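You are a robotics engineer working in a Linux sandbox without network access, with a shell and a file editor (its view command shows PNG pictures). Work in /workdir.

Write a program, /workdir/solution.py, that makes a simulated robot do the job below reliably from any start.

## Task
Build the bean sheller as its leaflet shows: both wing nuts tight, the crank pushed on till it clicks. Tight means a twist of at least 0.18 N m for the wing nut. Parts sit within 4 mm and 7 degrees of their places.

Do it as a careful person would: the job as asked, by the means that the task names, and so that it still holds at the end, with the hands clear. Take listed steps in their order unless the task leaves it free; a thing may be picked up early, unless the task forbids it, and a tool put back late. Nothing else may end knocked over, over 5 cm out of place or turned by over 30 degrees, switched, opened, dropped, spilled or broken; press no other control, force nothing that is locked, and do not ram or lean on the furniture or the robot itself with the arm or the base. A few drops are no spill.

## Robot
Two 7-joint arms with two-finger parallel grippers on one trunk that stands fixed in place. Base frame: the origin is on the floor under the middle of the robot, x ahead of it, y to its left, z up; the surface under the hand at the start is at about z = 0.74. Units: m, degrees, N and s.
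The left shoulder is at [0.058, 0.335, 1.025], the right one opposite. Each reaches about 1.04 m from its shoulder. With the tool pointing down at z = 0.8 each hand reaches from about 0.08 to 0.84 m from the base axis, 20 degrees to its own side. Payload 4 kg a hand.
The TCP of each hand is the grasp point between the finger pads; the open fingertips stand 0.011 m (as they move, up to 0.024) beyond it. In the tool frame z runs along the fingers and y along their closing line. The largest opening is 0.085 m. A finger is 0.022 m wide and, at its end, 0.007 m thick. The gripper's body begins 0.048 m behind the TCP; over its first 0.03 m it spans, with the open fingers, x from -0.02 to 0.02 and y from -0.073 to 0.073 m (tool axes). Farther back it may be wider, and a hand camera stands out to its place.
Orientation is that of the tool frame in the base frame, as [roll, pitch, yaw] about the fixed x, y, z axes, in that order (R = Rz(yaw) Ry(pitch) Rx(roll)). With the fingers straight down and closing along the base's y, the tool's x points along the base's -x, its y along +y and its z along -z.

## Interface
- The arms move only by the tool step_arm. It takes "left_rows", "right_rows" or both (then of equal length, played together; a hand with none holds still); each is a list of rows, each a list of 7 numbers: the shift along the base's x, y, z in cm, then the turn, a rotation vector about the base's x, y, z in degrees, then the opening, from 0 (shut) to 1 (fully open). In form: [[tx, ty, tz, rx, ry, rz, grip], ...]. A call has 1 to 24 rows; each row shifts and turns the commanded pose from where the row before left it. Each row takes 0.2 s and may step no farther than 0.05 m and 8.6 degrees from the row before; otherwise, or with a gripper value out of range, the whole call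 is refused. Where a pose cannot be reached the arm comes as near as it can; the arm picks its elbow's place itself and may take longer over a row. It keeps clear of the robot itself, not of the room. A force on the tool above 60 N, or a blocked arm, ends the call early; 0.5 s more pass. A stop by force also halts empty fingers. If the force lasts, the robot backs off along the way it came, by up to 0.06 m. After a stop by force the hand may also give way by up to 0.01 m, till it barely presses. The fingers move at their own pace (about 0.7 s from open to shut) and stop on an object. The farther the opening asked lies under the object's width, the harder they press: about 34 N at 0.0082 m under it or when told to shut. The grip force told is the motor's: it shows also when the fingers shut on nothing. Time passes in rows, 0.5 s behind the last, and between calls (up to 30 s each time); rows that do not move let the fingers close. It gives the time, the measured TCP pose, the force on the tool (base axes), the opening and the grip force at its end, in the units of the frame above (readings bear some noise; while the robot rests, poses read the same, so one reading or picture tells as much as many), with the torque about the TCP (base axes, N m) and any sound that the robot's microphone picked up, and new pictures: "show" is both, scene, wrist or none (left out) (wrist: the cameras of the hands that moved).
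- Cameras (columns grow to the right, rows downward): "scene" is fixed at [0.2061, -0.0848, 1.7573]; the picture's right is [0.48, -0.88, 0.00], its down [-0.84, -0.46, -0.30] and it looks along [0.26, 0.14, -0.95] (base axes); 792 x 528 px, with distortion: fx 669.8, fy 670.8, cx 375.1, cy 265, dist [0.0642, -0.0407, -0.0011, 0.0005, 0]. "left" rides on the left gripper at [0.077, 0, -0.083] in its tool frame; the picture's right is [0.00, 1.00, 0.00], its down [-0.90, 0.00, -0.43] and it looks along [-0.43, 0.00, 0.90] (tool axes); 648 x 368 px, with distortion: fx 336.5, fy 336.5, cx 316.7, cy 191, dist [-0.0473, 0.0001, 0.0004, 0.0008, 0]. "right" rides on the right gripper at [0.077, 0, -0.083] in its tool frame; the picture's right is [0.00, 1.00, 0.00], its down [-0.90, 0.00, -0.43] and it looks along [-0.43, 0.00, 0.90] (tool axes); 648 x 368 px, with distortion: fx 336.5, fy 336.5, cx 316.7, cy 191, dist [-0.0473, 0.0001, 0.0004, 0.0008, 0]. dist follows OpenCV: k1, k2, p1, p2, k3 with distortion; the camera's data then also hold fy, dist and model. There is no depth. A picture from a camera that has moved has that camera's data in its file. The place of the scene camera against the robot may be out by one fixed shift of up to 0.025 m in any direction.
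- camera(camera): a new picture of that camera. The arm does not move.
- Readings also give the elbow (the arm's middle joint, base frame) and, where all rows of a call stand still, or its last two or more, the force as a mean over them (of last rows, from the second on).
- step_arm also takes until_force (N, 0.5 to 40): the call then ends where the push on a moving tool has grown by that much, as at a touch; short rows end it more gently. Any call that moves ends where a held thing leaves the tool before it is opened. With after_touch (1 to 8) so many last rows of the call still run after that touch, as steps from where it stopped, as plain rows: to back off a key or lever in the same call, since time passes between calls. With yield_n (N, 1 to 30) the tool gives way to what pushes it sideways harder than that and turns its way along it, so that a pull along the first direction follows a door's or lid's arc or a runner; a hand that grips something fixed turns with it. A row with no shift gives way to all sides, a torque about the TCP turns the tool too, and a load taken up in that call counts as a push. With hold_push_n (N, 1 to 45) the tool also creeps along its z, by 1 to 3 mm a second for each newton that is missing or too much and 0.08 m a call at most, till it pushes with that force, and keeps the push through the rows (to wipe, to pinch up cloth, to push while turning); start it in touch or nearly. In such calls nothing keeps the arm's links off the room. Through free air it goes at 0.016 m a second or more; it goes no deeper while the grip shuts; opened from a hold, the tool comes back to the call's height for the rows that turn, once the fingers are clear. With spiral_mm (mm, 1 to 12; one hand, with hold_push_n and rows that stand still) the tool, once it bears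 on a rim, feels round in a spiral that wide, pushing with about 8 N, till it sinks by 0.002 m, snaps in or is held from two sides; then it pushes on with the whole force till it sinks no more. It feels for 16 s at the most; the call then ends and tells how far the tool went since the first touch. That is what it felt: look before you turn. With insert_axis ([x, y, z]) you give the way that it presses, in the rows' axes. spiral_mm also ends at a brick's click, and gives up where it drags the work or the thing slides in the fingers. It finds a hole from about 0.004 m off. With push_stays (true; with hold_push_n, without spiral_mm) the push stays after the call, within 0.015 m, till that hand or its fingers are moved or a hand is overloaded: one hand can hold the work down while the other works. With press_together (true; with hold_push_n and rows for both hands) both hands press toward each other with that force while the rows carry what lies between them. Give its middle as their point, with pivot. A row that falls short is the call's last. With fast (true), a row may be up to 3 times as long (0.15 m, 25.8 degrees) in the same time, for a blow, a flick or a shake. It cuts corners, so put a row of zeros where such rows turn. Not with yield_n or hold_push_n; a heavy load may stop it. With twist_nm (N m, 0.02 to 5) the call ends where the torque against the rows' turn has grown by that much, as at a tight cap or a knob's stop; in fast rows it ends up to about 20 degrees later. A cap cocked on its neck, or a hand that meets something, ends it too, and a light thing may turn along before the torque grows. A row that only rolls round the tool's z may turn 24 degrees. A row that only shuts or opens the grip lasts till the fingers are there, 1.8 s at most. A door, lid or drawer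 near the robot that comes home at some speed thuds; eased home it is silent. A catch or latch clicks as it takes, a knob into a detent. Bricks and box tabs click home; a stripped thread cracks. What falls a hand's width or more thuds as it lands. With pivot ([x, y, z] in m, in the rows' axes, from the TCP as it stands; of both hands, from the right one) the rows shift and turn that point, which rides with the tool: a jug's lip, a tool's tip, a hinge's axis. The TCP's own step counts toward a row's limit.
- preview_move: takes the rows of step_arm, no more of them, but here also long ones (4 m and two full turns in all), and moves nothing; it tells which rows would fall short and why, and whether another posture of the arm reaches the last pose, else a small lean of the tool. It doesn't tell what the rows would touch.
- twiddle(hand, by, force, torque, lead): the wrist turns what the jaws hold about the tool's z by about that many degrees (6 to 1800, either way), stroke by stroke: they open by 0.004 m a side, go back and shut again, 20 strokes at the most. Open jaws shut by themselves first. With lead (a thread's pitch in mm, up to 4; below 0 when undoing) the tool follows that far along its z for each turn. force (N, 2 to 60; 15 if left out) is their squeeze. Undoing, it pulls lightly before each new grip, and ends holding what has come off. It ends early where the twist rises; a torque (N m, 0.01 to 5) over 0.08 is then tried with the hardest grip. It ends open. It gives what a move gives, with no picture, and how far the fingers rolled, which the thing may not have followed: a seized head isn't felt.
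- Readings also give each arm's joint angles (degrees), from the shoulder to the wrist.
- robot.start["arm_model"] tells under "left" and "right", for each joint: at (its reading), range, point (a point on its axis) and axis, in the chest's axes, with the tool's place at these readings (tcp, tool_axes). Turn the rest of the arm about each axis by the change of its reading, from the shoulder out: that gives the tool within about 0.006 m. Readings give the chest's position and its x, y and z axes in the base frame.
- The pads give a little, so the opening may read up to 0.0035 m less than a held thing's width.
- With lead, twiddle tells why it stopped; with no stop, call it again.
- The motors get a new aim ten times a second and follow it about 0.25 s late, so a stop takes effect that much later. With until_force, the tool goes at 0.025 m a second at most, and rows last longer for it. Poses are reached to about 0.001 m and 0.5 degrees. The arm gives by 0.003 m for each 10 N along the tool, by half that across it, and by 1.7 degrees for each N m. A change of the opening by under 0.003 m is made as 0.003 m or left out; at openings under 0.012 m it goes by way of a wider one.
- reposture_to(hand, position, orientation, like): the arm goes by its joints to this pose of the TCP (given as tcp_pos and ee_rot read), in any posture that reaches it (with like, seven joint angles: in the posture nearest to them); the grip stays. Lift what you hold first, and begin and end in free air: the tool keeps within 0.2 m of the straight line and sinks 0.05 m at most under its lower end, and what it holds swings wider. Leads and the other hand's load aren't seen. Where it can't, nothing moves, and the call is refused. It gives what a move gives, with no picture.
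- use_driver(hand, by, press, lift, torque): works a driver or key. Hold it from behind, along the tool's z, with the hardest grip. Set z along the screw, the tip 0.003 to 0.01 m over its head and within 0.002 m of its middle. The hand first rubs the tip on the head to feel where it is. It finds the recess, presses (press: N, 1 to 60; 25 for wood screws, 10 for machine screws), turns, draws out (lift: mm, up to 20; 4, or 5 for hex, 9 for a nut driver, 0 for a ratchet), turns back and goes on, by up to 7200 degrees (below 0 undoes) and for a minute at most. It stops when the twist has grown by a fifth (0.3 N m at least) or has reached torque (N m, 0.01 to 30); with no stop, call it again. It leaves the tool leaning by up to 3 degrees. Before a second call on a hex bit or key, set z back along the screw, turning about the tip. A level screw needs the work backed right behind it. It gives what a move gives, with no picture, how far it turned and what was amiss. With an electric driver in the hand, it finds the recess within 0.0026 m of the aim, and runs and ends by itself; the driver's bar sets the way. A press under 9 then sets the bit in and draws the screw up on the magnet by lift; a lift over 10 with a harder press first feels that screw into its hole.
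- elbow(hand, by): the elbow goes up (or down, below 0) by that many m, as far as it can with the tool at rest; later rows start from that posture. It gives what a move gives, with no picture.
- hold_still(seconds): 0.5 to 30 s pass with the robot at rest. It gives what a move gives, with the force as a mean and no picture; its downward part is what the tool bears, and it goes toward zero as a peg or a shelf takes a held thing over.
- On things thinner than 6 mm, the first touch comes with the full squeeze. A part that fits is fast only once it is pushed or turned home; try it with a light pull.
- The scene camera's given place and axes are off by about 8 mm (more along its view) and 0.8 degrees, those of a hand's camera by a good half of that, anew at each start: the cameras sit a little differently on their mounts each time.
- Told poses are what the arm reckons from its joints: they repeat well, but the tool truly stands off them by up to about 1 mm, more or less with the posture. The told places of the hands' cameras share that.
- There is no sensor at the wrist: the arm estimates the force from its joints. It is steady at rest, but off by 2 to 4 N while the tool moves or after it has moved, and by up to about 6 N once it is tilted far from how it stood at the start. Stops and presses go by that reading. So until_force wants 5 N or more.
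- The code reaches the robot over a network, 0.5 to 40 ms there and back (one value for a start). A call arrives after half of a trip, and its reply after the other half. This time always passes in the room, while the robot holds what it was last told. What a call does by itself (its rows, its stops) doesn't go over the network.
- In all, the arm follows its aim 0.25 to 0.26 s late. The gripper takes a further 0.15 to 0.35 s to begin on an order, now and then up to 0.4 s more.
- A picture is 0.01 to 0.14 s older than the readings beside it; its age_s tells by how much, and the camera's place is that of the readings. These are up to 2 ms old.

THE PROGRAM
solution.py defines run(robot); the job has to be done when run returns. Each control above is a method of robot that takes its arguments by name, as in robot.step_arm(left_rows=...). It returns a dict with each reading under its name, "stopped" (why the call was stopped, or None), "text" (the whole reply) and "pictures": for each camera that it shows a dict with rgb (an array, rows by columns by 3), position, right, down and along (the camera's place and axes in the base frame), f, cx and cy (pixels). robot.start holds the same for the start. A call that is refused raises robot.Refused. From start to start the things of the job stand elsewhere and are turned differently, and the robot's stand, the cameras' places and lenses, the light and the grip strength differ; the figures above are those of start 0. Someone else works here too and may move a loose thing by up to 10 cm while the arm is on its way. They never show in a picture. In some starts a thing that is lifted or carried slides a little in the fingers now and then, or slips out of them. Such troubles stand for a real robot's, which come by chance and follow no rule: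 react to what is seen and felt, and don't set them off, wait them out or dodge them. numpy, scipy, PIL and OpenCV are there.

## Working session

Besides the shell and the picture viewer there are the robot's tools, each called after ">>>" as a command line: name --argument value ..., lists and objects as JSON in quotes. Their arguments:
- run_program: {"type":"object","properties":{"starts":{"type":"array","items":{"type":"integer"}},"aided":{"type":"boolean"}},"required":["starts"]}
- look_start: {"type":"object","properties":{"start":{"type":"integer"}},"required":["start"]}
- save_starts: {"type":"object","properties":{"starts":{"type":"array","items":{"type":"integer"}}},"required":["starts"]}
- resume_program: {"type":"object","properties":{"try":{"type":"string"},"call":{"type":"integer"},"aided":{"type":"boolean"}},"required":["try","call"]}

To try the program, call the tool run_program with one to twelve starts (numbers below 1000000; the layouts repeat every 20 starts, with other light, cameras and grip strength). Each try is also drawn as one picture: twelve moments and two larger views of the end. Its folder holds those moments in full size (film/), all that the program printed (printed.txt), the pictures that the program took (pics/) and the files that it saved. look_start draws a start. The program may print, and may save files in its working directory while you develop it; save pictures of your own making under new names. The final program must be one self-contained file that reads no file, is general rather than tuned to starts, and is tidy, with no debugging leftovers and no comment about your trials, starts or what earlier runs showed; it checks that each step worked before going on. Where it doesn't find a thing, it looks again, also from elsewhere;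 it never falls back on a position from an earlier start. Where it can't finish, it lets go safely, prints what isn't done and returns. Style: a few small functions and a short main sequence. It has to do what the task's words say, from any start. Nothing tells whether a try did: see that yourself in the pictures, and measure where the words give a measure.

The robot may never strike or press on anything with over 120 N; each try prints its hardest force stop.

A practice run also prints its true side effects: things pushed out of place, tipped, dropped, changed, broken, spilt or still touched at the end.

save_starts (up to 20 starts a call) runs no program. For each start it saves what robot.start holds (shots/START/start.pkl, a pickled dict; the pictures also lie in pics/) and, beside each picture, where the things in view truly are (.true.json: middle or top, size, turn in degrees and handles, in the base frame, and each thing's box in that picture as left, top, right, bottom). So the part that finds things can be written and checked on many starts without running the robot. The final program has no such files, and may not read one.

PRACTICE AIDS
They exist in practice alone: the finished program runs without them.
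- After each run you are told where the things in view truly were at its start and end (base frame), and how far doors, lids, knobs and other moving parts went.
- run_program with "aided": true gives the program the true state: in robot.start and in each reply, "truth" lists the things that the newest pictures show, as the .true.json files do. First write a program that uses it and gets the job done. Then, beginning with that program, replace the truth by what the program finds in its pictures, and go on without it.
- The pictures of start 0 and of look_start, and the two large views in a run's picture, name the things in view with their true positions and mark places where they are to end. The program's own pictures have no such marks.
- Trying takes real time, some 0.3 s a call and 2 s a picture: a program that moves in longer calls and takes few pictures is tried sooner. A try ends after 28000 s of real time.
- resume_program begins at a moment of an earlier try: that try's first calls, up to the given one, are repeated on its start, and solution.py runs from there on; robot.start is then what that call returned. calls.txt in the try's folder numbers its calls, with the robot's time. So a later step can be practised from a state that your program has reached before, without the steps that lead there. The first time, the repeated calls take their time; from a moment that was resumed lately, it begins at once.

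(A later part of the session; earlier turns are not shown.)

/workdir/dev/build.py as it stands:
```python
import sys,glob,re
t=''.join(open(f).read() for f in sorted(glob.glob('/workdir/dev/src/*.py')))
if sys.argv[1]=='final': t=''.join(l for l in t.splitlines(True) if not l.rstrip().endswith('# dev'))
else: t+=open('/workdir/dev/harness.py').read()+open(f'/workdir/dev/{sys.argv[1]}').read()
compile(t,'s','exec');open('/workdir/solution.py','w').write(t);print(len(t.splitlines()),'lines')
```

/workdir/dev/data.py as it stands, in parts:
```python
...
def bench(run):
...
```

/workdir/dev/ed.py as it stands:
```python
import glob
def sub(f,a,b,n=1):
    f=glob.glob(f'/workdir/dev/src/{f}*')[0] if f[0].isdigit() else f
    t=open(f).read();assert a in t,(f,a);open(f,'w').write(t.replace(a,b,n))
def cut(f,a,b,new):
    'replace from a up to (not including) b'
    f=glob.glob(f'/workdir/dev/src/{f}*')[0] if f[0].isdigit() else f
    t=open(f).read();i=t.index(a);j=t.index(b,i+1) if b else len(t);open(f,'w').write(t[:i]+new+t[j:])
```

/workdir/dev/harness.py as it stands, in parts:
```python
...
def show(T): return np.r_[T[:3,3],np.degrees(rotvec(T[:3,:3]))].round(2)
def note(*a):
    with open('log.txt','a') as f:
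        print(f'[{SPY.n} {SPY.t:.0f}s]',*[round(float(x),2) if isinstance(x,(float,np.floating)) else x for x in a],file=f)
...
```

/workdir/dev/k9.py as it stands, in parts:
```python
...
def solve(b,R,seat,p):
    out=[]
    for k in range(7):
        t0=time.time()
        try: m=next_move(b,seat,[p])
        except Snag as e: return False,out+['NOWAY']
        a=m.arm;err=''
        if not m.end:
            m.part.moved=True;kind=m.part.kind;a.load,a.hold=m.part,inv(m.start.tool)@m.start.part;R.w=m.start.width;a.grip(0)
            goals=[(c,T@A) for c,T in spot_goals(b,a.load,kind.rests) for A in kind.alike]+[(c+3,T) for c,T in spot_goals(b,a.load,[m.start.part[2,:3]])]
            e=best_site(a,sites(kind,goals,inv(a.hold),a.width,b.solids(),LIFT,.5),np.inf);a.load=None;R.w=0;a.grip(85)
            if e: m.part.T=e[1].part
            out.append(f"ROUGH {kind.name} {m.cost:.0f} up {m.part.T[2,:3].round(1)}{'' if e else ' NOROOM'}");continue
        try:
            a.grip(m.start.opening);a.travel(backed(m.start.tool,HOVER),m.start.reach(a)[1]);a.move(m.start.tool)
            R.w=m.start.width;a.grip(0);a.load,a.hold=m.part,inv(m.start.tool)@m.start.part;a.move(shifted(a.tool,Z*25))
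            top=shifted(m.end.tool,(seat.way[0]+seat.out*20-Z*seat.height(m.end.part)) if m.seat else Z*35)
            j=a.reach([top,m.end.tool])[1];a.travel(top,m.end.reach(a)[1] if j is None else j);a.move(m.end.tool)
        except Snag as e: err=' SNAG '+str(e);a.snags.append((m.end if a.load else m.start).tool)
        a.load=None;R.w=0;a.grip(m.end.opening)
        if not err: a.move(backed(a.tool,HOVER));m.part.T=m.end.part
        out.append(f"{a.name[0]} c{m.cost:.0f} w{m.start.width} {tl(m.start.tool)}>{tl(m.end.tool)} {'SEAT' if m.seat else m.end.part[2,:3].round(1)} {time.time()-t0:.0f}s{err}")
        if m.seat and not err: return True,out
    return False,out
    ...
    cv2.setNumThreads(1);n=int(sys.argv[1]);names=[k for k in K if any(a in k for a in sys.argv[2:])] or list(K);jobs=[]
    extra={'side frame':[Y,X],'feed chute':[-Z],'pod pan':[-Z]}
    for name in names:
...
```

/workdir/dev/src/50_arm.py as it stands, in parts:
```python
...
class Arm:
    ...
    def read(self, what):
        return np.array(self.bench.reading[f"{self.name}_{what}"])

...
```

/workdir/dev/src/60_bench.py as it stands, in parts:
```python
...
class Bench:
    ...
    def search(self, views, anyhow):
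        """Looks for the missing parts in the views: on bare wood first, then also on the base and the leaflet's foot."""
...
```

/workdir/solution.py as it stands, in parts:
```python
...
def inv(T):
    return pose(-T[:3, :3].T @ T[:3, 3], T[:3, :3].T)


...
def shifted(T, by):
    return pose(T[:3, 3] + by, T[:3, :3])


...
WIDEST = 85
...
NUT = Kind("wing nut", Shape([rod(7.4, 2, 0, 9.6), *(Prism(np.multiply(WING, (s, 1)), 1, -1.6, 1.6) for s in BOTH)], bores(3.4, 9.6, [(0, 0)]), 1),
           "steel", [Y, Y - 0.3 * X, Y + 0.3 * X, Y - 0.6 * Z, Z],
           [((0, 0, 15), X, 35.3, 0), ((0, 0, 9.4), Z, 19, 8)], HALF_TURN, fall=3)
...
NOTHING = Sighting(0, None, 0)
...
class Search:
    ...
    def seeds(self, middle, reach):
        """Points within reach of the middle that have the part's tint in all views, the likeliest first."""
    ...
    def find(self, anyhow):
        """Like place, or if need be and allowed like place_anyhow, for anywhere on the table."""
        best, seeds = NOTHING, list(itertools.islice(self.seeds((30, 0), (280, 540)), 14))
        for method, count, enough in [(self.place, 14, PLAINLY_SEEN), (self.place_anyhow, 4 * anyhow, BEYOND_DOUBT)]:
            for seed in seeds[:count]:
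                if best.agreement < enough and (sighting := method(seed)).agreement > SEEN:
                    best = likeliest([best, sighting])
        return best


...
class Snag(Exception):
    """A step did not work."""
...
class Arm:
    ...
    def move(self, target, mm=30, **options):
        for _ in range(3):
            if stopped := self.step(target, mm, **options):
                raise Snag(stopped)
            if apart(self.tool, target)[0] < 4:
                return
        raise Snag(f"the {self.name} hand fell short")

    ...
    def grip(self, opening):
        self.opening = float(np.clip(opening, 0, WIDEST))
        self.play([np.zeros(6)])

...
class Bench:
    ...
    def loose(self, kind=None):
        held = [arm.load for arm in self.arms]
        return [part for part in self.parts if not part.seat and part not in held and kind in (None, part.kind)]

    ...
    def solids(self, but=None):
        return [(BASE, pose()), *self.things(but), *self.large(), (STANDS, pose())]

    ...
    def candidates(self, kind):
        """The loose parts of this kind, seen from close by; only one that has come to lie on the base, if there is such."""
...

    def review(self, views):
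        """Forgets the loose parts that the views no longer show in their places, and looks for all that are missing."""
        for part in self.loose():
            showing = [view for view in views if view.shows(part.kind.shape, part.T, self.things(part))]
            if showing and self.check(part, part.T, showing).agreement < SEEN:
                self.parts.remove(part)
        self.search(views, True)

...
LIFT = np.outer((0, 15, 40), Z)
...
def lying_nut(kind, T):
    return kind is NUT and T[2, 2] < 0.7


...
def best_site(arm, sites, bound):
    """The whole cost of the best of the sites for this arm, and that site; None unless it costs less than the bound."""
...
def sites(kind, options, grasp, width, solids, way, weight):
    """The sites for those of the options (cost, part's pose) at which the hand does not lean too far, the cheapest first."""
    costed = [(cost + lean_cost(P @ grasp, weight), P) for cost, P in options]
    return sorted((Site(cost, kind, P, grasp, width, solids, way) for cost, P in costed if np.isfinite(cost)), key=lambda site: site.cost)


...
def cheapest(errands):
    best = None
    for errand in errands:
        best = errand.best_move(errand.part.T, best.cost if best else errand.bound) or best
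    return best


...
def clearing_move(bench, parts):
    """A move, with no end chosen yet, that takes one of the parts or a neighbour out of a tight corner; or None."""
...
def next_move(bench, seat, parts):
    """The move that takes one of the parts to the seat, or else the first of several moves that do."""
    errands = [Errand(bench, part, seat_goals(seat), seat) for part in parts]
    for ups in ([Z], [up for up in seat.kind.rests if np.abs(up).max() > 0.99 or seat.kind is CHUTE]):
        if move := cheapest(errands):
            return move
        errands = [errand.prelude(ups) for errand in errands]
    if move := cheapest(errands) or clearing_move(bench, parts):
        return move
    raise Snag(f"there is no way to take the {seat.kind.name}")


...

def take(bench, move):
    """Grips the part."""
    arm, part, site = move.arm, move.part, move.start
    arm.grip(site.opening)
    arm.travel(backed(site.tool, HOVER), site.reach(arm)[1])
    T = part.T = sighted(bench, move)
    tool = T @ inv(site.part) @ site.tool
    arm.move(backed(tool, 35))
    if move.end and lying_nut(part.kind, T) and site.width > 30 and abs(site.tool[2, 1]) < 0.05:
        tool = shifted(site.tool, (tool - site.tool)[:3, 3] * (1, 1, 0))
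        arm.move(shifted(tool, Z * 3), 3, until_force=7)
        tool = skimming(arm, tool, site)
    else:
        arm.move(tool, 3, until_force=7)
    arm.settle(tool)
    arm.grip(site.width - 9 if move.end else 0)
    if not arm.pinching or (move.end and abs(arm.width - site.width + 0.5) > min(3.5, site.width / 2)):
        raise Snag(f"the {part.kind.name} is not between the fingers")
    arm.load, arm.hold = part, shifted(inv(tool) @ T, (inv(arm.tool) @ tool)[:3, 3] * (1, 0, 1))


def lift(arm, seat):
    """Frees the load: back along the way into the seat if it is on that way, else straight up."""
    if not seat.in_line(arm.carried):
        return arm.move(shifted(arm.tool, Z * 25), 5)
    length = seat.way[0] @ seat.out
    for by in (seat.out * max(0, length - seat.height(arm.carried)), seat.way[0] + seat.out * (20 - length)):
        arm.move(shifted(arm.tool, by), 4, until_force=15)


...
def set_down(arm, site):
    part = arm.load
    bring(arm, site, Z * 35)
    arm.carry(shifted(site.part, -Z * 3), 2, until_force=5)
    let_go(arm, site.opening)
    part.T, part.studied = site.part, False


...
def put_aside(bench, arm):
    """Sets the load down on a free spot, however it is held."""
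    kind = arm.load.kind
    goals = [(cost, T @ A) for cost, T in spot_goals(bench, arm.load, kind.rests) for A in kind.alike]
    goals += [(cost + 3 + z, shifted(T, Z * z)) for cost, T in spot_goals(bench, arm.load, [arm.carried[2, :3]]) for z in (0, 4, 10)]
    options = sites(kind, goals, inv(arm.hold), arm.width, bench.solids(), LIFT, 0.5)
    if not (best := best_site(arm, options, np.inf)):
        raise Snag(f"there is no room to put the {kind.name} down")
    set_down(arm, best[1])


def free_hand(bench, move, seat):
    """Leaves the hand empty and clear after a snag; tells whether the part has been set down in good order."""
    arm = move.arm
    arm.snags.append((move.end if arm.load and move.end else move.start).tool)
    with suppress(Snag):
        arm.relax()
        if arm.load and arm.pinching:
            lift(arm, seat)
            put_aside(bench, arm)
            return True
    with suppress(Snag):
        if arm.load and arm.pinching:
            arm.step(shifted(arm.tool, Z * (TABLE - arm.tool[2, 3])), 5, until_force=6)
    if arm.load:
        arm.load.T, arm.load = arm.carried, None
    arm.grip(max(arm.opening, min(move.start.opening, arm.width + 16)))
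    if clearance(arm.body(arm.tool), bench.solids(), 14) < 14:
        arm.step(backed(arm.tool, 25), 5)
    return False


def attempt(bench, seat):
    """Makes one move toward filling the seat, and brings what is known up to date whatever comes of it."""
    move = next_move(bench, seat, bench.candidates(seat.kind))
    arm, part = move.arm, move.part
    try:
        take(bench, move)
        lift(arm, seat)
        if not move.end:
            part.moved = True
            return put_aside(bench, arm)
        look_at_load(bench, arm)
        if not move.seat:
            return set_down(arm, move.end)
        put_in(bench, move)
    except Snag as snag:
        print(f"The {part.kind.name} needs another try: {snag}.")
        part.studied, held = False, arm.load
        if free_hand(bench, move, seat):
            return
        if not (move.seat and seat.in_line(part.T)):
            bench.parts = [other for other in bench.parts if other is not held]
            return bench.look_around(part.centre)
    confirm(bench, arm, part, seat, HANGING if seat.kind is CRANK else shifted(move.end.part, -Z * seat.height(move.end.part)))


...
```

View /tmp/a.png

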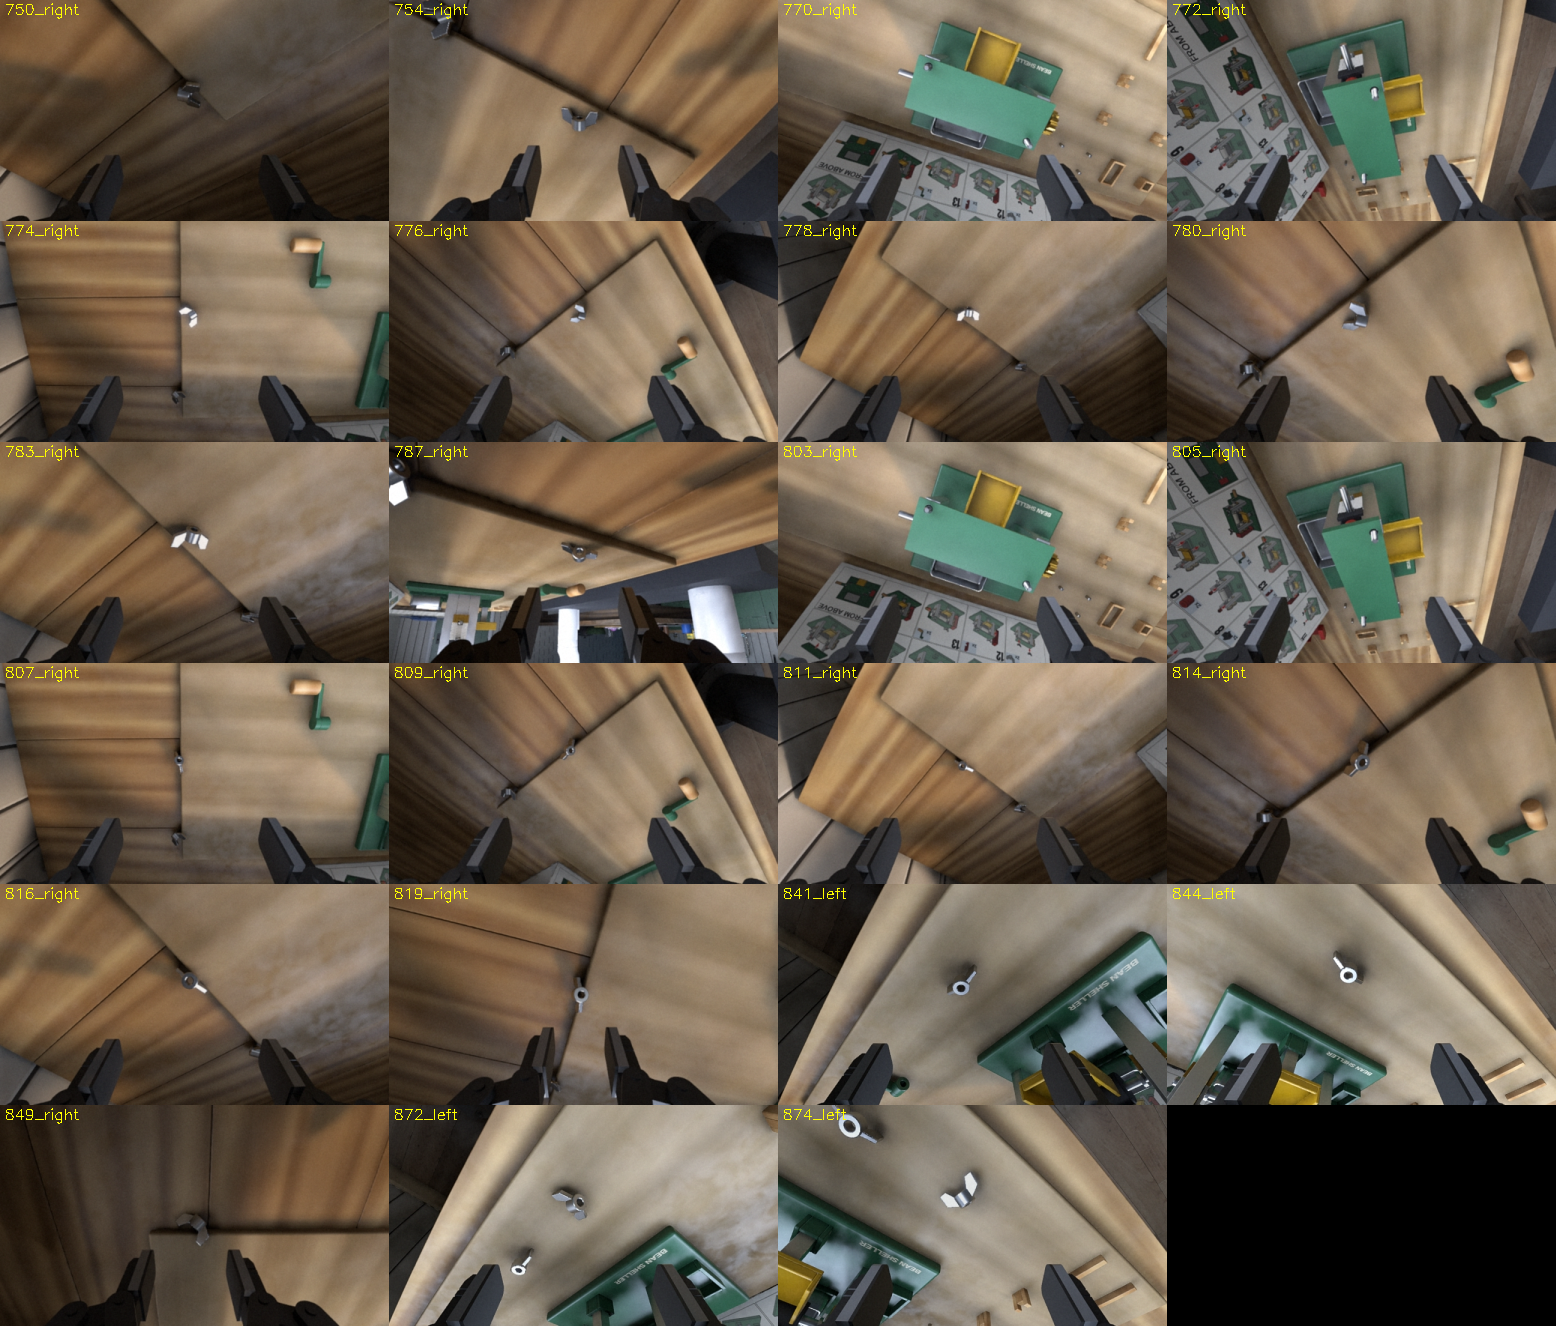

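```bash
cd /workdir/dev; python3 - <<'E'
import glob,cv2,numpy as np
num=lambda f:int(f.split('/')[-1].split('_')[0])
ims=[]
for run in ('039_start161','039_start174'):
    F=sorted(glob.glob(f'/workdir/runs/{run}/pics/*.png'),key=num);N=[num(f) for f in F]
    print(run,[(a,b-a) for a,b in zip(N,N[1:]) if a>700 and b-a>7])
E
```

```text
039_start161 [(725, 10), (735, 14), (756, 10), (766, 12), (784, 9), (797, 11), (810, 128), (946, 14), (976, 14), (1006, 14), (1036, 19), (1071, 9), (1080, 15), (1100, 10), (1125, 10), (1135, 13), (1156, 9), (1169, 11), (1182, 126), (1322, 9), (1331, 10), (1348, 9), (1357, 14), (1376, 9), (1389, 20), (1423, 9), (1432, 11), (1451, 9), (1460, 9), (1469, 17), (1486, 9)]
039_start174 [(703, 9), (716, 17), (746, 9), (760, 13), (785, 9), (798, 11), (826, 10), (836, 8), (849, 10), (859, 13), (880, 9), (893, 13), (908, 126), (1041, 15), (1075, 14), (1105, 16), (1137, 19), (1173, 22), (1200, 10), (1224, 10), (1234, 16), (1263, 9), (1276, 11), (1289, 126), (1430, 9), (1439, 10), (1455, 9), (1464, 11), (1481, 9), (1494, 20), (1530, 9), (1539, 9), (1550, 8), (1558, 9), (1567, 10), (1577, 21), (1598, 8)]
```

```bash
cd /workdir/dev; python3 - <<'E'
import glob,cv2,numpy as np
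ims=[]
for run,L in (('039_start161',[941,946,973,976,1003,1006,1032,1036,1059,1065,1067,1071]),('039_start174',[1041,1072,1075,1102,1105,1134,1137,1163,1170,1173,1197,1200])):
    num=lambda f:int(f.split('/')[-1].split('_')[0])
    F=glob.glob(f'/workdir/runs/{run}/pics/*.png')
    for n in L:
        f=min(F,key=lambda f:abs(num(f)-n))
        ims.append(cv2.putText(cv2.imread(f)[70:330,130:520].copy(),run[-3:]+' '+f.split('/')[-1][:-4],(4,14),0,0.5,(0,255,255),1))
cv2.imwrite('/tmp/a.png',np.vstack([np.hstack(ims[i:i+4]) for i in range(0,len(ims),4)]))
E
```

```text
(no output)
```

View /tmp/a.png

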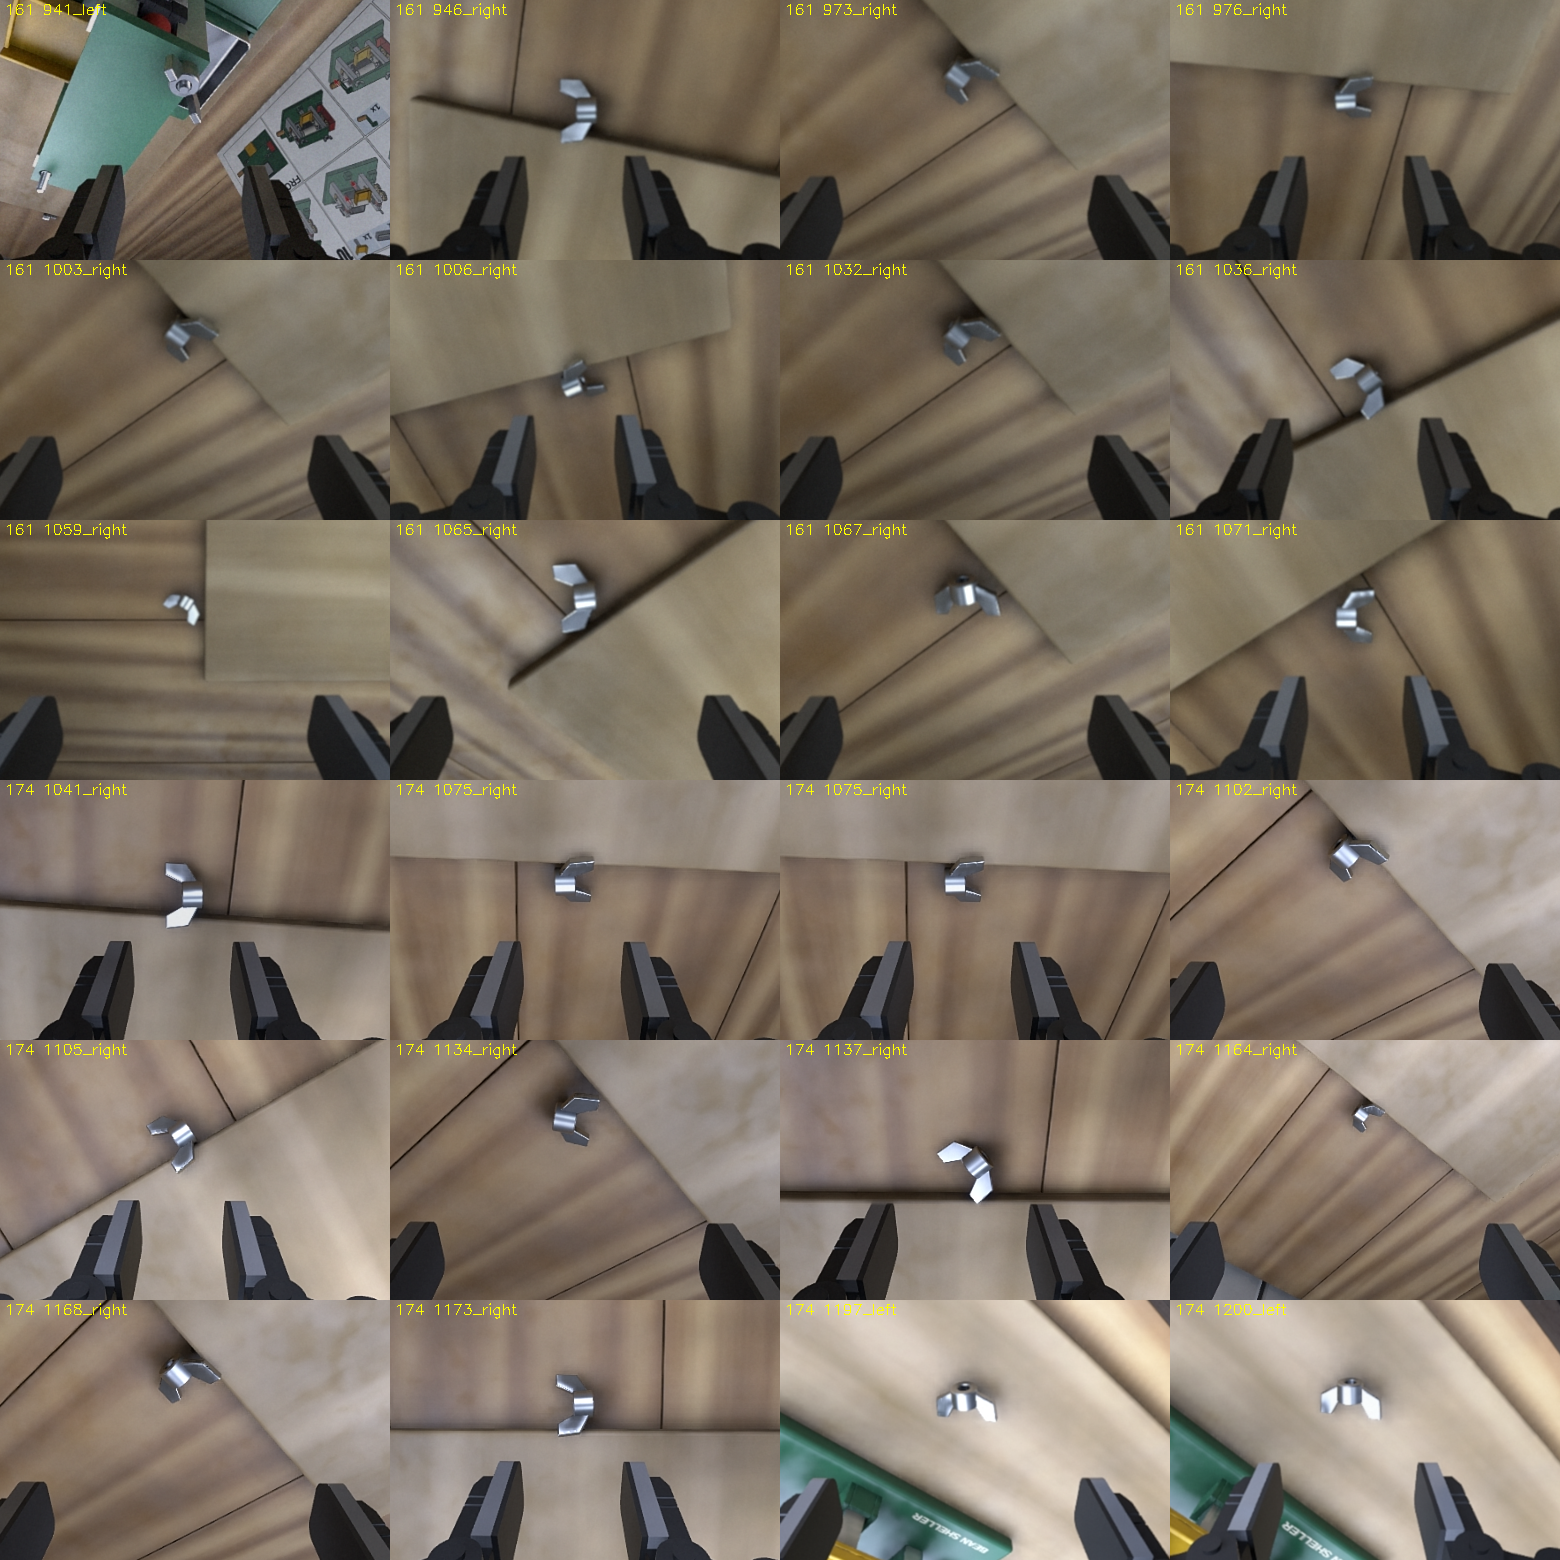

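```bash
cd /workdir/dev; python3 - <<'E'
import glob,re
for f in sorted(glob.glob('/workdir/runs/0[23]*/log.txt')):
    L=open(f).read().split('] move ')
    for m in L[1:]:
        h=m.split('\n')[0]
        if h.startswith('wing nut') and 'wing nut' in h[20:] and not h.endswith('35.3'):
            print(f[14:27],h[:150])
            for l in m.split('\n')[1:9]:
                if re.search('gripped|SNAG|in hand|set down',l): print('      ',l[:130])
E
```

```text
025_start41/l wing nut right 27.4 [ -21.69 -209.95   14.76  -28.27 -160.94   -4.4 ] [-163.04   -3.32   14.11  -68.88  166.3     0.  ] False wing nut 19
       [669 1473s] gripped 19.5 28.2 [-1.5 -0.6  0.4] [-0.36 -0.53 -0.19  0.11 -0.28 -0.32]
       [671 1475s] in hand [ 0.35  0.42  0.17  0.56  1.37 -0.98] 0.31 19.5 
       [675 1484s] set down stopped in row 19 (right hand): the force on the tool change [ 0.39 -0.12 -0.41  0.15 -0.13 -0.06] [-0.7 -0.3
025_start41/l wing nut right 30.3 [  25.09 -424.3     3.   -130.83  107.81    2.49] [-159.43  -89.15   14.57   63.5  -153.31    8.36] False wing nut 19
       [877 1916s] gripped 19.5 27.1 [-0.2  0.2 -0.3] [ 0.03  0.06  0.45 -0.23  0.29 -0.03]
       [879 1918s] in hand [-0.38 -0.28  0.16 -0.4   3.68  0.87] 0.2 19.5 
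       [883 1930s] SNAG the wing nut has left the fingers
025_start45/l wing nut right 27.5 [ -38.83 -182.43   15.1   133.02  119.52   -2.24] [-155.89    3.82   14.37   63.5  -153.31    8.36] False wing nut 19
       [866 1866s] gripped 19.6 30.2 [ 0.1 -0.3  1.6] [-0.4   0.29  0.11 -0.28 -0.18 -0.03]
       [868 1868s] in hand [ 0.33  0.5   0.17 -0.55  0.5   1.16] 0.35 19.6 
       [872 1882s] set down stopped in row 21 (right hand): the force on the tool change [-0.98 -0.02  0.29 -0.14  0.25 -0.  ] [ 1.1 -1.1
025_start49/l wing nut right 27.3 [ -25.36 -164.93   14.09  176.81   32.02   -2.89] [-159.15   -0.57   14.57  -63.5  -153.31   -8.36] False wing nut 19
       [724 1796s] gripped 10.7 3.1 [-0.8 -0.3  3.7] [ 1.86 -0.06 -2.96 -0.07  0.35 -0.33]
       [724 1796s] SNAG the wing nut is not between the fingers
025_start49/l wing nut left 30.2 [ -73.56 -116.53   13.8   179.86   -0.13   -2.9 ] [-159.15   -0.57   14.57  -63.5  -153.31   -8.36] False wing nut 19
       [951 2306s] gripped 10.7 18.4 [-0.3  0.1  4.4] [ 0.72  1.51 -2.74  0.   -0.26  0.12]
       [951 2306s] SNAG the wing nut is not between the fingers
025_start49/l wing nut right 4.1 [ -86.47 -115.39   17.05 -157.19  -65.11  -27.72] None False wing nut 30.79
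       [982 2418s] gripped 4.5 32.4 [ 2.09 -8.31 16.4 ] [ 1.51  9.75 -8.2  -0.94  0.35  0.5 ]
       [984 2421s] SNAG there is no room to put the wing nut down
025_start51/l wing nut right 27.8 [ -69.84 -388.64   14.22   40.88 -158.02    5.93] [-163.04    3.32   14.11  -68.88 -166.3    -0.  ] False wing nut 19
       [679 1484s] gripped 19.6 28.3 [-1.88  2.21  1.7 ] [ 0.03  0.4   0.04 -0.26 -0.04 -0.12]
       [681 1486s] in hand [ 0.45 -0.29  0.42  0.    0.49  0.98] 0.34 19.6 
       [685 1506s] set down stopped in row 20 (right hand): the force on the tool change [-0.29  0.82 -0.12  0.29  0.02  0.21] [-2.4   0.
025_start51/l wing nut right 2.5 [  81.59 -421.84    1.13 -127.28  127.28   -0.  ] None False wing nut 31.33
       [883 1911s] gripped 32.1 30.1 [-2.98  2.22  4.2 ] [-0.17  0.42  0.13  0.33  0.18 -0.1 ]
       [888 1929s] set down stopped in row 21 (right hand): the force on the tool change [-0.21 -0.99 -0.05  0.18 -0.12  0.07] [-1.18  2.
025_start51/l wing nut left 27.8 [-164.45   -1.2    14.13   43.55  173.09   -0.69] [-160.57   -0.85   14.57 -159.83  -66.2   -21.04] False wing nut 19
       [906 1980s] gripped 19.6 24.9 [2.3  0.49 2.  ] [ 0.29  0.44  0.26 -0.    0.02  0.2 ]
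       [908 1982s] in hand [ 0.29 -0.39  0.18 -0.74  0.59  1.  ] 0.39 19.6 
       [910 2000s] set down stopped in row 21 (left hand): the force on the tool changed [ 0.17  0.1  -0.23 -0.35  0.36 -0.18] [2.1 0.7 0
025_start53/l wing nut left 28.6 [-118.36 -120.09   14.74  179.22  -13.91   -3.  ] [-159.8   -95.61   14.37 -119.27 -119.27  -15.7 ] False wing nut 19
       [869 1879s] gripped 19.5 36.1 [-1.7  0.8  1.5] [ 0.23  0.38 -0.21  0.11 -0.11 -0.13]
       [871 1880s] in hand [-1.01 -0.4   0.31  0.38  3.4  -0.4 ] 0.4 20.1 
       [875 1894s] set down stopped in row 20 (left hand): the force on the tool changed [ 0.33  0.7   0.34 -0.19  0.16  0.28] [-1.5  1.1
030_start74/l wing nut right 28.3 [ -69.95 -418.95    3.75 -128.17  124.21  -10.31] [-156.67    1.8    15.82 -147.18  -91.47   -0.64] False wing nut 19
       [1519 4083s] gripped 10.9 3.9 [ 1.2 -3.2  4.8] [ 0.99  0.64 -1.55  0.15 -0.11  0.12]
       [1519 4083s] SNAG the wing nut is not between the fingers
030_start74/l wing nut right 27.3 [ -64.95 -418.02    4.41  119.16  129.31   -3.79] [-158.31    2.29   15.76  -94.38  149.12    5.14] False wing nut 19
       [1549 4199s] gripped 11.2 19.1 [ 1.6 -0.   3.1] [-0.52 -0.04 -1.29 -0.23  0.05  0.01]
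       [1549 4199s] SNAG the wing nut is not between the fingers
030_start74/l wing nut right 6.4 [ -57.53 -401.66   14.03   81.04 -140.36   14.29] None False wing nut 13.57
       [1579 4290s] gripped 0.0 32.3 [ 2.  -1.5  0.2] [ 0.03 -0.12 -0.43  0.06 -0.09  0.01]
       [1579 4290s] SNAG the wing nut is not between the fingers
030_start74/l wing nut right 5.2 [ -45.94 -430.04   -0.45  127.28 -127.28   -0.  ] None False wing nut 30.8
       [1611 4398s] gripped 18.4 41.3 [-2.1 -2.1 15.9] [-0.44  0.31 -7.12  0.67 -0.22  0.07]
       [1616 4406s] SNAG the wing nut has left the fingers
031_start114/ wing nut right 28.7 [ -67.08 -419.3     2.92  130.93 -120.68    6.81] [-157.74   88.03   15.69 -174.77   39.73   -7.36] False wing nut 19
       [1043 2534s] gripped 10.8 17.0 [ 0.6 -0.7  6.7] [-0.39 -0.54 -2.59  0.29  0.34  0.01]
       [1043 2534s] SNAG the wing nut is not between the fingers
031_start114/ wing nut right 30.5 [ -63.6  -417.09    3.75  119.81  125.77    2.74] [-158.06   86.51   15.94   40.71  170.54    7.23] False wing nut 19
       [1076 2650s] gripped 10.8 18.2 [-1.9 -1.   4.9] [-0.77  0.06 -1.84 -0.18 -0.    0.18]
       [1076 2650s] SNAG the wing nut is not between the fingers
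031_start114/ wing nut right 4.9 [ -53.38 -399.26   14.48   90.   -155.88   -0.  ] None False wing nut 13.68
       [1106 2753s] gripped 0.0 28.2 [-0.1 -0.   1.1] [-1.02  0.41 -0.34  0.18 -0.25 -0.19]
       [1106 2753s] SNAG the wing nut is not between the fingers
031_start114/ wing nut right 6.0 [ -55.42 -431.02    0.71   90.   -155.88    0.  ] None False wing nut 29.53
       [1137 2859s] gripped 16.8 35.0 [-1.9  2.7 13.8] [-1.73  0.44 -5.95  0.05 -0.22 -0.02]
       [1139 2862s] SNAG there is no room to put the wing nut down
031_start114/ wing nut right 4.9 [ -49.38 -430.18    0.44 -155.88  -90.     -0.  ] None False wing nut 19.99
       [1172 2984s] gripped 19.6 35.0 [-0.2 -1.4 -0.2] [ 0.    0.01 -0.77 -0.2  -0.18  0.36]
       [1178 3003s] SNAG the wing nut has left the fingers
035_start121/ wing nut right 30.8 [  20.4  -420.16    3.82 -133.39  114.96  -18.94] [-163.14  -87.05   15.71   32.89 -170.66   17.4 ] False wing nut 19
       [983 2222s] gripped 10.9 20.2 [-0.69  1.    2.2 ] [ 0.07 -0.81 -1.29 -0.17  0.33 -0.27]
       [983 2222s] SNAG the wing nut is not between the fingers
035_start121/ wing nut right 5.3 [  31.05 -423.96    1.03  109.58  142.8    -0.  ] None False wing nut 20.98
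       [1013 2334s] gripped 15.1 42.6 [-0.3  0.4  0. ] [-0.55 -0.07 -0.24 -0.1  -0.04  0.15]
       [1019 2348s] set down stopped in row 20 (right hand): the force on the tool change [-0.64 -1.91 -0.77 -0.08 -0.15 -0.14] [-0.89  2
035_start131/ wing nut left 3.7 [-123.77   54.62   15.56   23.49 -178.46   -0.  ] None False wing nut 16.4
       [756 1773s] gripped 13.5 37.7 [-0.7  0.1  0.1] [ 0.51 -0.35  0.27 -0.21  0.09  0.38]
       [759 1782s] set down stopped in row 19 (left hand): the force on the tool changed [ 0.21  0.14  0.1  -0.02 -0.08 -0.05] [-1.7  1. 
035_start131/ wing nut right 2.7 [  83.2  -420.76    2.   -127.28 -127.28    0.  ] None False wing nut 31.36
       [984 2259s] gripped 17.9 38.3 [-2.3 -0.8  5.4] [-0.44  0.89 -4.58 -0.28 -0.08  0.03]
       [991 2280s] set down stopped in row 19 (right hand): the force on the tool change [ 0.98  3.2  -0.29  0.12  0.   -0.35] [-0.6 -0. 
```

```bash
cd /workdir/dev; cp -r src src_c12a; cat > e_c12c.py <<'E'
from ed import *
sub('35','''        best, seeds = NOTHING, list(itertools.islice(self.seeds((30, 0), (280, 540)), 14))
''','''        best, seeds = NOTHING, list(itertools.islice(filter(self.best_views, self.seeds((30, 0), (280, 540))), 14))
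''')
sub('70','    return kind is NUT and T[2, 2] < 0.7','    return kind is NUT and abs(T[2, 2]) < 0.7')
sub('70','''    """The move that takes one of the parts to the seat, or else the first of several moves that do."""
''','''    """The move that takes one of the parts to the seat, or else the first of several moves that do; None if there is none."""
''')
sub('70','''    if move := cheapest(errands) or clearing_move(bench, parts):
        return move
    raise Snag(f"there is no way to take the {seat.kind.name}")
''','''    return cheapest(errands) or clearing_move(bench, parts)
''')
sub('60','''    def review(self, views):
''','''    def start_afresh(self, kind):
        """Allows again the moves that have been tried, and has the loose parts of this kind studied anew."""
        for arm in self.arms:
            arm.snags = []
        for part in self.loose(kind):
            part.studied = part.moved = False

    def review(self, views):
''')
cut('80','    arm.grip(site.width - 9 if move.end else 0)','def lift(','''    squeeze(move, tool)


''')
sub('80','''def take(bench, move):
    """Grips the part."""
''','''def squeeze(move, tool):
    """Shuts the fingers on the part. A nut that gets caught by its hub instead of its wings is kept, so as to be put aside."""
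    arm, part, width = move.arm, move.part, move.start.width
    arm.grip(width - 9 if move.end else 0)
    note("gripped", arm.width, arm.read("grip_force"), arm.force, show(inv(tool) @ arm.tool))  # dev
    held = as_planned = arm.pinching and (not move.end or abs(arm.width - width + 0.5) <= min(3.5, width / 2))
    if not held and lying_nut(part.kind, part.T) and width < 30:
        arm.grip(0)
        held = arm.pinching
    if held:
        arm.load, arm.hold = part, shifted(inv(tool) @ part.T, (inv(arm.tool) @ tool)[:3, 3] * (1, 0, 1))
    if not as_planned:
        raise Snag(f"the {part.kind.name} is not between the fingers as planned")


def take(bench, move):
    """Grips the part."""
''')
cut('80','    options = sites(kind, goals, inv(arm.hold), arm.width','def free_hand','''    for width in (arm.width, min(arm.width + 14, WIDEST)):
        if best := best_site(arm, sites(kind, goals, inv(arm.hold), width, bench.solids(), LIFT, 0.5), np.inf):
            return set_down(arm, best[1])
    raise Snag(f"there is no room to put the {kind.name} down")


''')
sub('80','''    move = next_move(bench, seat, bench.candidates(seat.kind))
''','''    if not (move := next_move(bench, seat, bench.candidates(seat.kind))):
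        print(f"The {seat.kind.name} needs another look: there is no way to take it as it seems to lie.")
        return bench.start_afresh(seat.kind)
''')
E
python3 e_c12c.py; python3 build.py final; python3 lint.py; sed -n '/^def squeeze/,/^def lift/p' ../solution.py; sed -n '/^def put_aside/,/^def fill/p' ../solution.py
python3 - <<'E'
import re
t=open('/workdir/dev/k9.py').read()
t=t.replace("        a=m.arm;err=''","        if not m: return False,out+['NOWAY']\n        a=m.arm;err=''").replace("'pod pan':[-Z]}","'pod pan':[-Z],'wing nut':[-Z,X-0.07*Z,Z-0.6*X,Z-0.4*X]}")
open('/workdir/dev/k9.py','w').write(t)
E
timeout 550 python3 k9.py 5 nut | cut -c1-230
```

```text
2030 lines
unused global run
def squeeze(move, tool):
    """Shuts the fingers on the part. A nut that gets caught by its hub instead of its wings is kept, so as to be put aside."""
    arm, part, width = move.arm, move.part, move.start.width
    arm.grip(width - 9 if move.end else 0)
    held = as_planned = arm.pinching and (not move.end or abs(arm.width - width + 0.5) <= min(3.5, width / 2))
    if not held and lying_nut(part.kind, part.T) and width < 30:
        arm.grip(0)
        held = arm.pinching
    if held:
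        arm.load, arm.hold = part, shifted(inv(tool) @ part.T, (inv(arm.tool) @ tool)[:3, 3] * (1, 0, 1))
    if not as_planned:
        raise Snag(f"the {part.kind.name} is not between the fingers as planned")


def take(bench, move):
    """Grips the part."""
    arm, part, site = move.arm, move.part, move.start
    arm.grip(site.opening)
    arm.travel(backed(site.tool, HOVER), site.reach(arm)[1])
    T = part.T = sighted(bench, move)
    tool = T @ inv(site.part) @ site.tool
    arm.move(backed(tool, 35))
    if move.end and lying_nut(part.kind, T) and site.width > 30 and abs(site.tool[2, 1]) < 0.05:
        tool = shifted(site.tool, (tool - site.tool)[:3, 3] * (1, 1, 0))
        arm.move(shifted(tool, Z * 3), 3, until_force=7)
        tool = skimming(arm, tool, site)
    else:
        arm.move(tool, 3, until_force=7)
    arm.settle(tool)
    squeeze(move, tool)


def lift(arm, seat):
def put_aside(bench, arm):
    """Sets the load down on a free spot, however it is held."""
    kind = arm.load.kind
    goals = [(cost, T @ A) for cost, T in spot_goals(bench, arm.load, kind.rests) for A in kind.alike]
    goals += [(cost + 3 + z, shifted(T, Z * z)) for cost, T in spot_goals(bench, arm.load, [arm.carried[2, :3]]) for z in (0, 4, 10)]
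    for width in (arm.width, min(arm.width + 14, WIDEST)):
        if best := best_site(arm, sites(kind, goals, inv(arm.hold), width, bench.solids(), LIFT, 0.5), np.inf):
            return set_down(arm, best[1])
    raise Snag(f"there is no room to put the {kind.name} down")


def free_hand(bench, move, seat):
    """Leaves the hand empty and clear after a snag; tells whether the part has been set down in good order."""
    arm = move.arm
    arm.snags.append((move.end if arm.load and move.end else move.start).tool)
    with suppress(Snag):
        arm.relax()
        if arm.load and arm.pinching:
            lift(arm, seat)
            put_aside(bench, arm)
            return True
    with suppress(Snag):
        if arm.load and arm.pinching:
            arm.step(shifted(arm.tool, Z * (TABLE - arm.tool[2, 3])), 5, until_force=6)
    if arm.load:
        arm.load.T, arm.load = arm.carried, None
    arm.grip(max(arm.opening, min(move.start.opening, arm.width + 16)))
    if clearance(arm.body(arm.tool), bench.solids(), 14) < 14:
        arm.step(backed(arm.tool, 25), 5)
    return False


def attempt(bench, seat):
    """Makes one move toward filling the seat, and brings what is known up to date whatever comes of it."""
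    if not (move := next_move(bench, seat, bench.candidates(seat.kind))):
        print(f"The {seat.kind.name} needs another look: there is no way to take it as it seems to lie.")
        return bench.start_afresh(seat.kind)
    arm, part = move.arm, move.part
    try:
        take(bench, move)
        lift(arm, seat)
        if not move.end:
            part.moved = True
            return put_aside(bench, arm)
        look_at_load(bench, arm)
        if not move.seat:
            return set_down(arm, move.end)
        put_in(bench, move)
    except Snag as snag:
        print(f"The {part.kind.name} needs another try: {snag}.")
        part.studied, held = False, arm.load
        if free_hand(bench, move, seat):
            return
        if not (move.seat and seat.in_line(part.T)):
            bench.parts = [other for other in bench.parts if other is not held]
            return bench.look_around(part.centre)
    confirm(bench, arm, part, seat, HANGING if seat.kind is CRANK else shifted(move.end.part, -Z * seat.height(move.end.part)))


def fill(bench, seat):
ok   wing nut [0. 1. 0.] #0 at [ -58. -337.   -7.] yaw 6: r c14 w35.3 45>45 [0. 0. 1.] 5s | l c2 w35.3 0>0 SEAT 1s
ok   wing nut [0. 1. 0.] #1 at [-107. -128.   -7.] yaw -62: l c14 w35.3 45>45 [0. 0. 1.] 3s | l c2 w35.3 0>0 SEAT 1s
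ok   wing nut [0. 1. 0.] #2 at [-195. -102.   -7.] yaw 33: r c11 w35.3 45>45 [0. 0. 1.] 4s | l c2 w35.3 0>0 SEAT 1s
ok   wing nut [0. 1. 0.] #3 at [-203. -104.   -7.] yaw -150: r c18 w35.3 45>45 [0. 0. 1.] 3s | l c2 w35.3 0>0 SEAT 1s
ok   wing nut [0. 1. 0.] #4 at [ -66. -349.   -7.] yaw 29: r c14 w35.3 45>45 [0. 0. 1.] 5s | r c2 w35.3 0>0 SEAT 1s
ok   wing nut [-0.3  1.   0. ] #1000 at [-110. -111.   -7.] yaw 90: r c17 w35.3 0>0 [-0.3  1.  -0. ] 13s | r c11 w35.3 45>45 [0. 0. 1.] 2s | l c2 w35.3 0>0 SEAT 1s
ok   wing nut [-0.3  1.   0. ] #1001 at [ -83. -222.   -7.] yaw -34: r c29 w19 17>0 [ 0. -1.  0.] 14s | r c11 w35.3 45>45 [0. 0. 1.] 4s | l c2 w35.3 0>0 SEAT 1s
ok   wing nut [-0.3  1.   0. ] #1002 at [-132.  -79.   -7.] yaw 148: l c16 w35.3 0>0 [-0.3  1.  -0. ] 13s | r c12 w35.3 45>45 [0. 0. 1.] 3s | l c2 w35.3 0>0 SEAT 1s
ok   wing nut [-0.3  1.   0. ] #1003 at [-135. -315.   -7.] yaw 139: r c12 w35.3 45>45 [0. 0. 1.] 4s | l c2 w35.3 0>0 SEAT 1s
ok   wing nut [-0.3  1.   0. ] #1004 at [-119. -466.  -19.] yaw 154: r c13 w35.3 45>45 [0. 0. 1.] 2s | r c2 w35.3 0>0 SEAT 0s
ok   wing nut [0.3 1.  0. ] #2000 at [-103. -173.   -7.] yaw 166: r c17 w35.3 0>0 [ 0.3  1.  -0. ] 9s | l c12 w35.3 45>45 [0. 0. 1.] 3s | r c2 w35.3 0>0 SEAT 1s
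ok   wing nut [0.3 1.  0. ] #2001 at [-179. -331.   -7.] yaw -30: r c15 w35.3 45>45 [0. 0. 1.] 4s | l c2 w35.3 0>0 SEAT 1s
ok   wing nut [0.3 1.  0. ] #2002 at [-102. -124.   -7.] yaw 38: r c12 w35.3 45>45 [0. 0. 1.] 3s | l c2 w35.3 0>0 SEAT 1s
ok   wing nut [0.3 1.  0. ] #2003 at [-89. -95.  -7.] yaw -17: l c18 w35.3 0>0 [ 0.3  1.  -0. ] 15s | r c12 w35.3 45>45 [0. 0. 1.] 4s | l c2 w35.3 0>0 SEAT 1s
ok   wing nut [0.3 1.  0. ] #2004 at [ -97. -357.   -7.] yaw -138: r c20 w35.3 0>0 [ 0.3  1.  -0. ] 15s | r c12 w35.3 45>45 [0. 0. 1.] 4s | r c2 w35.3 0>0 SEAT 1s
ok   wing nut [ 0.   0.9 -0.5] #3000 at [-166. -127.   -8.] yaw 70: r c17 w35.3 30>1 [0. 1. 0.] 11s | r c11 w35.3 45>45 [0. 0. 1.] 5s | l c2 w35.3 0>0 SEAT 1s
ok   wing nut [ 0.   0.9 -0.5] #3001 at [   7. -144.   -8.] yaw -101: ROUGH wing nut 4 up [ 0.   0.9 -0.5] | r c18 w35.3 0>31 [0. 1. 0.] 11s | r c12 w35.3 45>45 [0. 0. 1.] 4s | l c2 w35.3 0>0 SEAT 1s
ok   wing nut [ 0.   0.9 -0.5] #3002 at [ -77. -100.   -8.] yaw 150: l c20 w35.3 0>31 [0. 1. 0.] 11s | r c12 w35.3 45>45 [0. 0. 1.] 3s | l c2 w35.3 0>0 SEAT 1s
ok   wing nut [ 0.   0.9 -0.5] #3003 at [ -85. -106.   -8.] yaw -112: ROUGH wing nut 5 up [ 0.   0.9 -0.5] | l c18 w35.3 0>31 [0. 1. 0.] 8s | l c13 w35.3 45>45 [0. 0. 1.] 4s | l c2 w35.3 0>0 SEAT 1s
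ok   wing nut [ 0.   0.9 -0.5] #3004 at [  30. -190.   -8.] yaw -145: r c18 w35.3 0>31 [0. 1. 0.] 11s | r c12 w35.3 45>45 [0. 0. 1.] 3s | l c2 w35.3 0>0 SEAT 1s
ok   wing nut [0. 0. 1.] #4000 at [  32. -312.   -4.] yaw -89: r c2 w35.3 0>0 SEAT 1s
ok   wing nut [0. 0. 1.] #4001 at [-130. -141.   -4.] yaw 20: r c4 w35.3 0>0 SEAT 1s
ok   wing nut [0. 0. 1.] #4002 at [  13. -263.   -4.] yaw 89: r c2 w35.3 0>0 SEAT 1s
ok   wing nut [0. 0. 1.] #4003 at [ -67. -258.   -4.] yaw -169: r c2 w35.3 0>0 SEAT 2s
ok   wing nut [0. 0. 1.] #4004 at [-113.  -96.   -4.] yaw 57: l c2 w35.3 0>0 SEAT 1s
FAIL wing nut [-0. -0. -1.] #5000 at [-121. -227.   -4.] yaw -104: ROUGH wing nut 2 up [ 0.  0. -1.] | NOWAY
FAIL wing nut [-0. -0. -1.] #5001 at [  13. -269.   -4.] yaw -150: ROUGH wing nut 1 up [ 0.  0. -1.] | NOWAY
FAIL wing nut [-0. -0. -1.] #5002 at [ -30. -449.  -16.] yaw 60: ROUGH wing nut 1 up [ 0.  0. -1.] | ROUGH wing nut 4 up [0. 1. 0.] | NOWAY
FAIL wing nut [-0. -0. -1.] #5003 at [-222. -346.  -16.] yaw 104: ROUGH wing nut 7 up [ 0.  0. -1.] | NOWAY
FAIL wing nut [-0. -0. -1.] #5004 at [-140. -375.   -4.] yaw -131: ROUGH wing nut 1 up [ 0.  0. -1.] | NOWAY
ok   wing nut [ 1.   0.  -0.1] #6000 at [ -75. -119.    4.] yaw -173: r c12 w35.3 45>49 [0. 0. 1.] 4s | l c2 w35.3 0>0 SEAT 2s
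ok   wing nut [ 1.   0.  -0.1] #6001 at [-101. -118.    4.] yaw -150: r c13 w35.3 45>49 [0. 0. 1.] 5s | r c2 w35.3 0>0 SEAT 1s
ok   wing nut [ 1.   0.  -0.1] #6002 at [ -84. -418.   -8.] yaw -56: r c29 w19 4>4 [-1.  -0.  -0.1] 9s | r c11 w35.3 45>49 [0. 0. 1.] 3s | l c2 w35.3 0>0 SEAT 2s
ok   wing nut [ 1.   0.  -0.1] #6003 at [ -26. -165.    4.] yaw 9: r c18 w35.3 0>0 [ 1.   0.  -0.1] 14s | r c12 w35.3 45>49 [0. 0. 1.] 5s | l c2 w35.3 0>0 SEAT 1s
ok   wing nut [ 1.   0.  -0.1] #6004 at [ -51. -195.    4.] yaw -137: r c12 w35.3 45>49 [0. 0. 1.] 4s | l c2 w35.3 0>0 SEAT 1s
```

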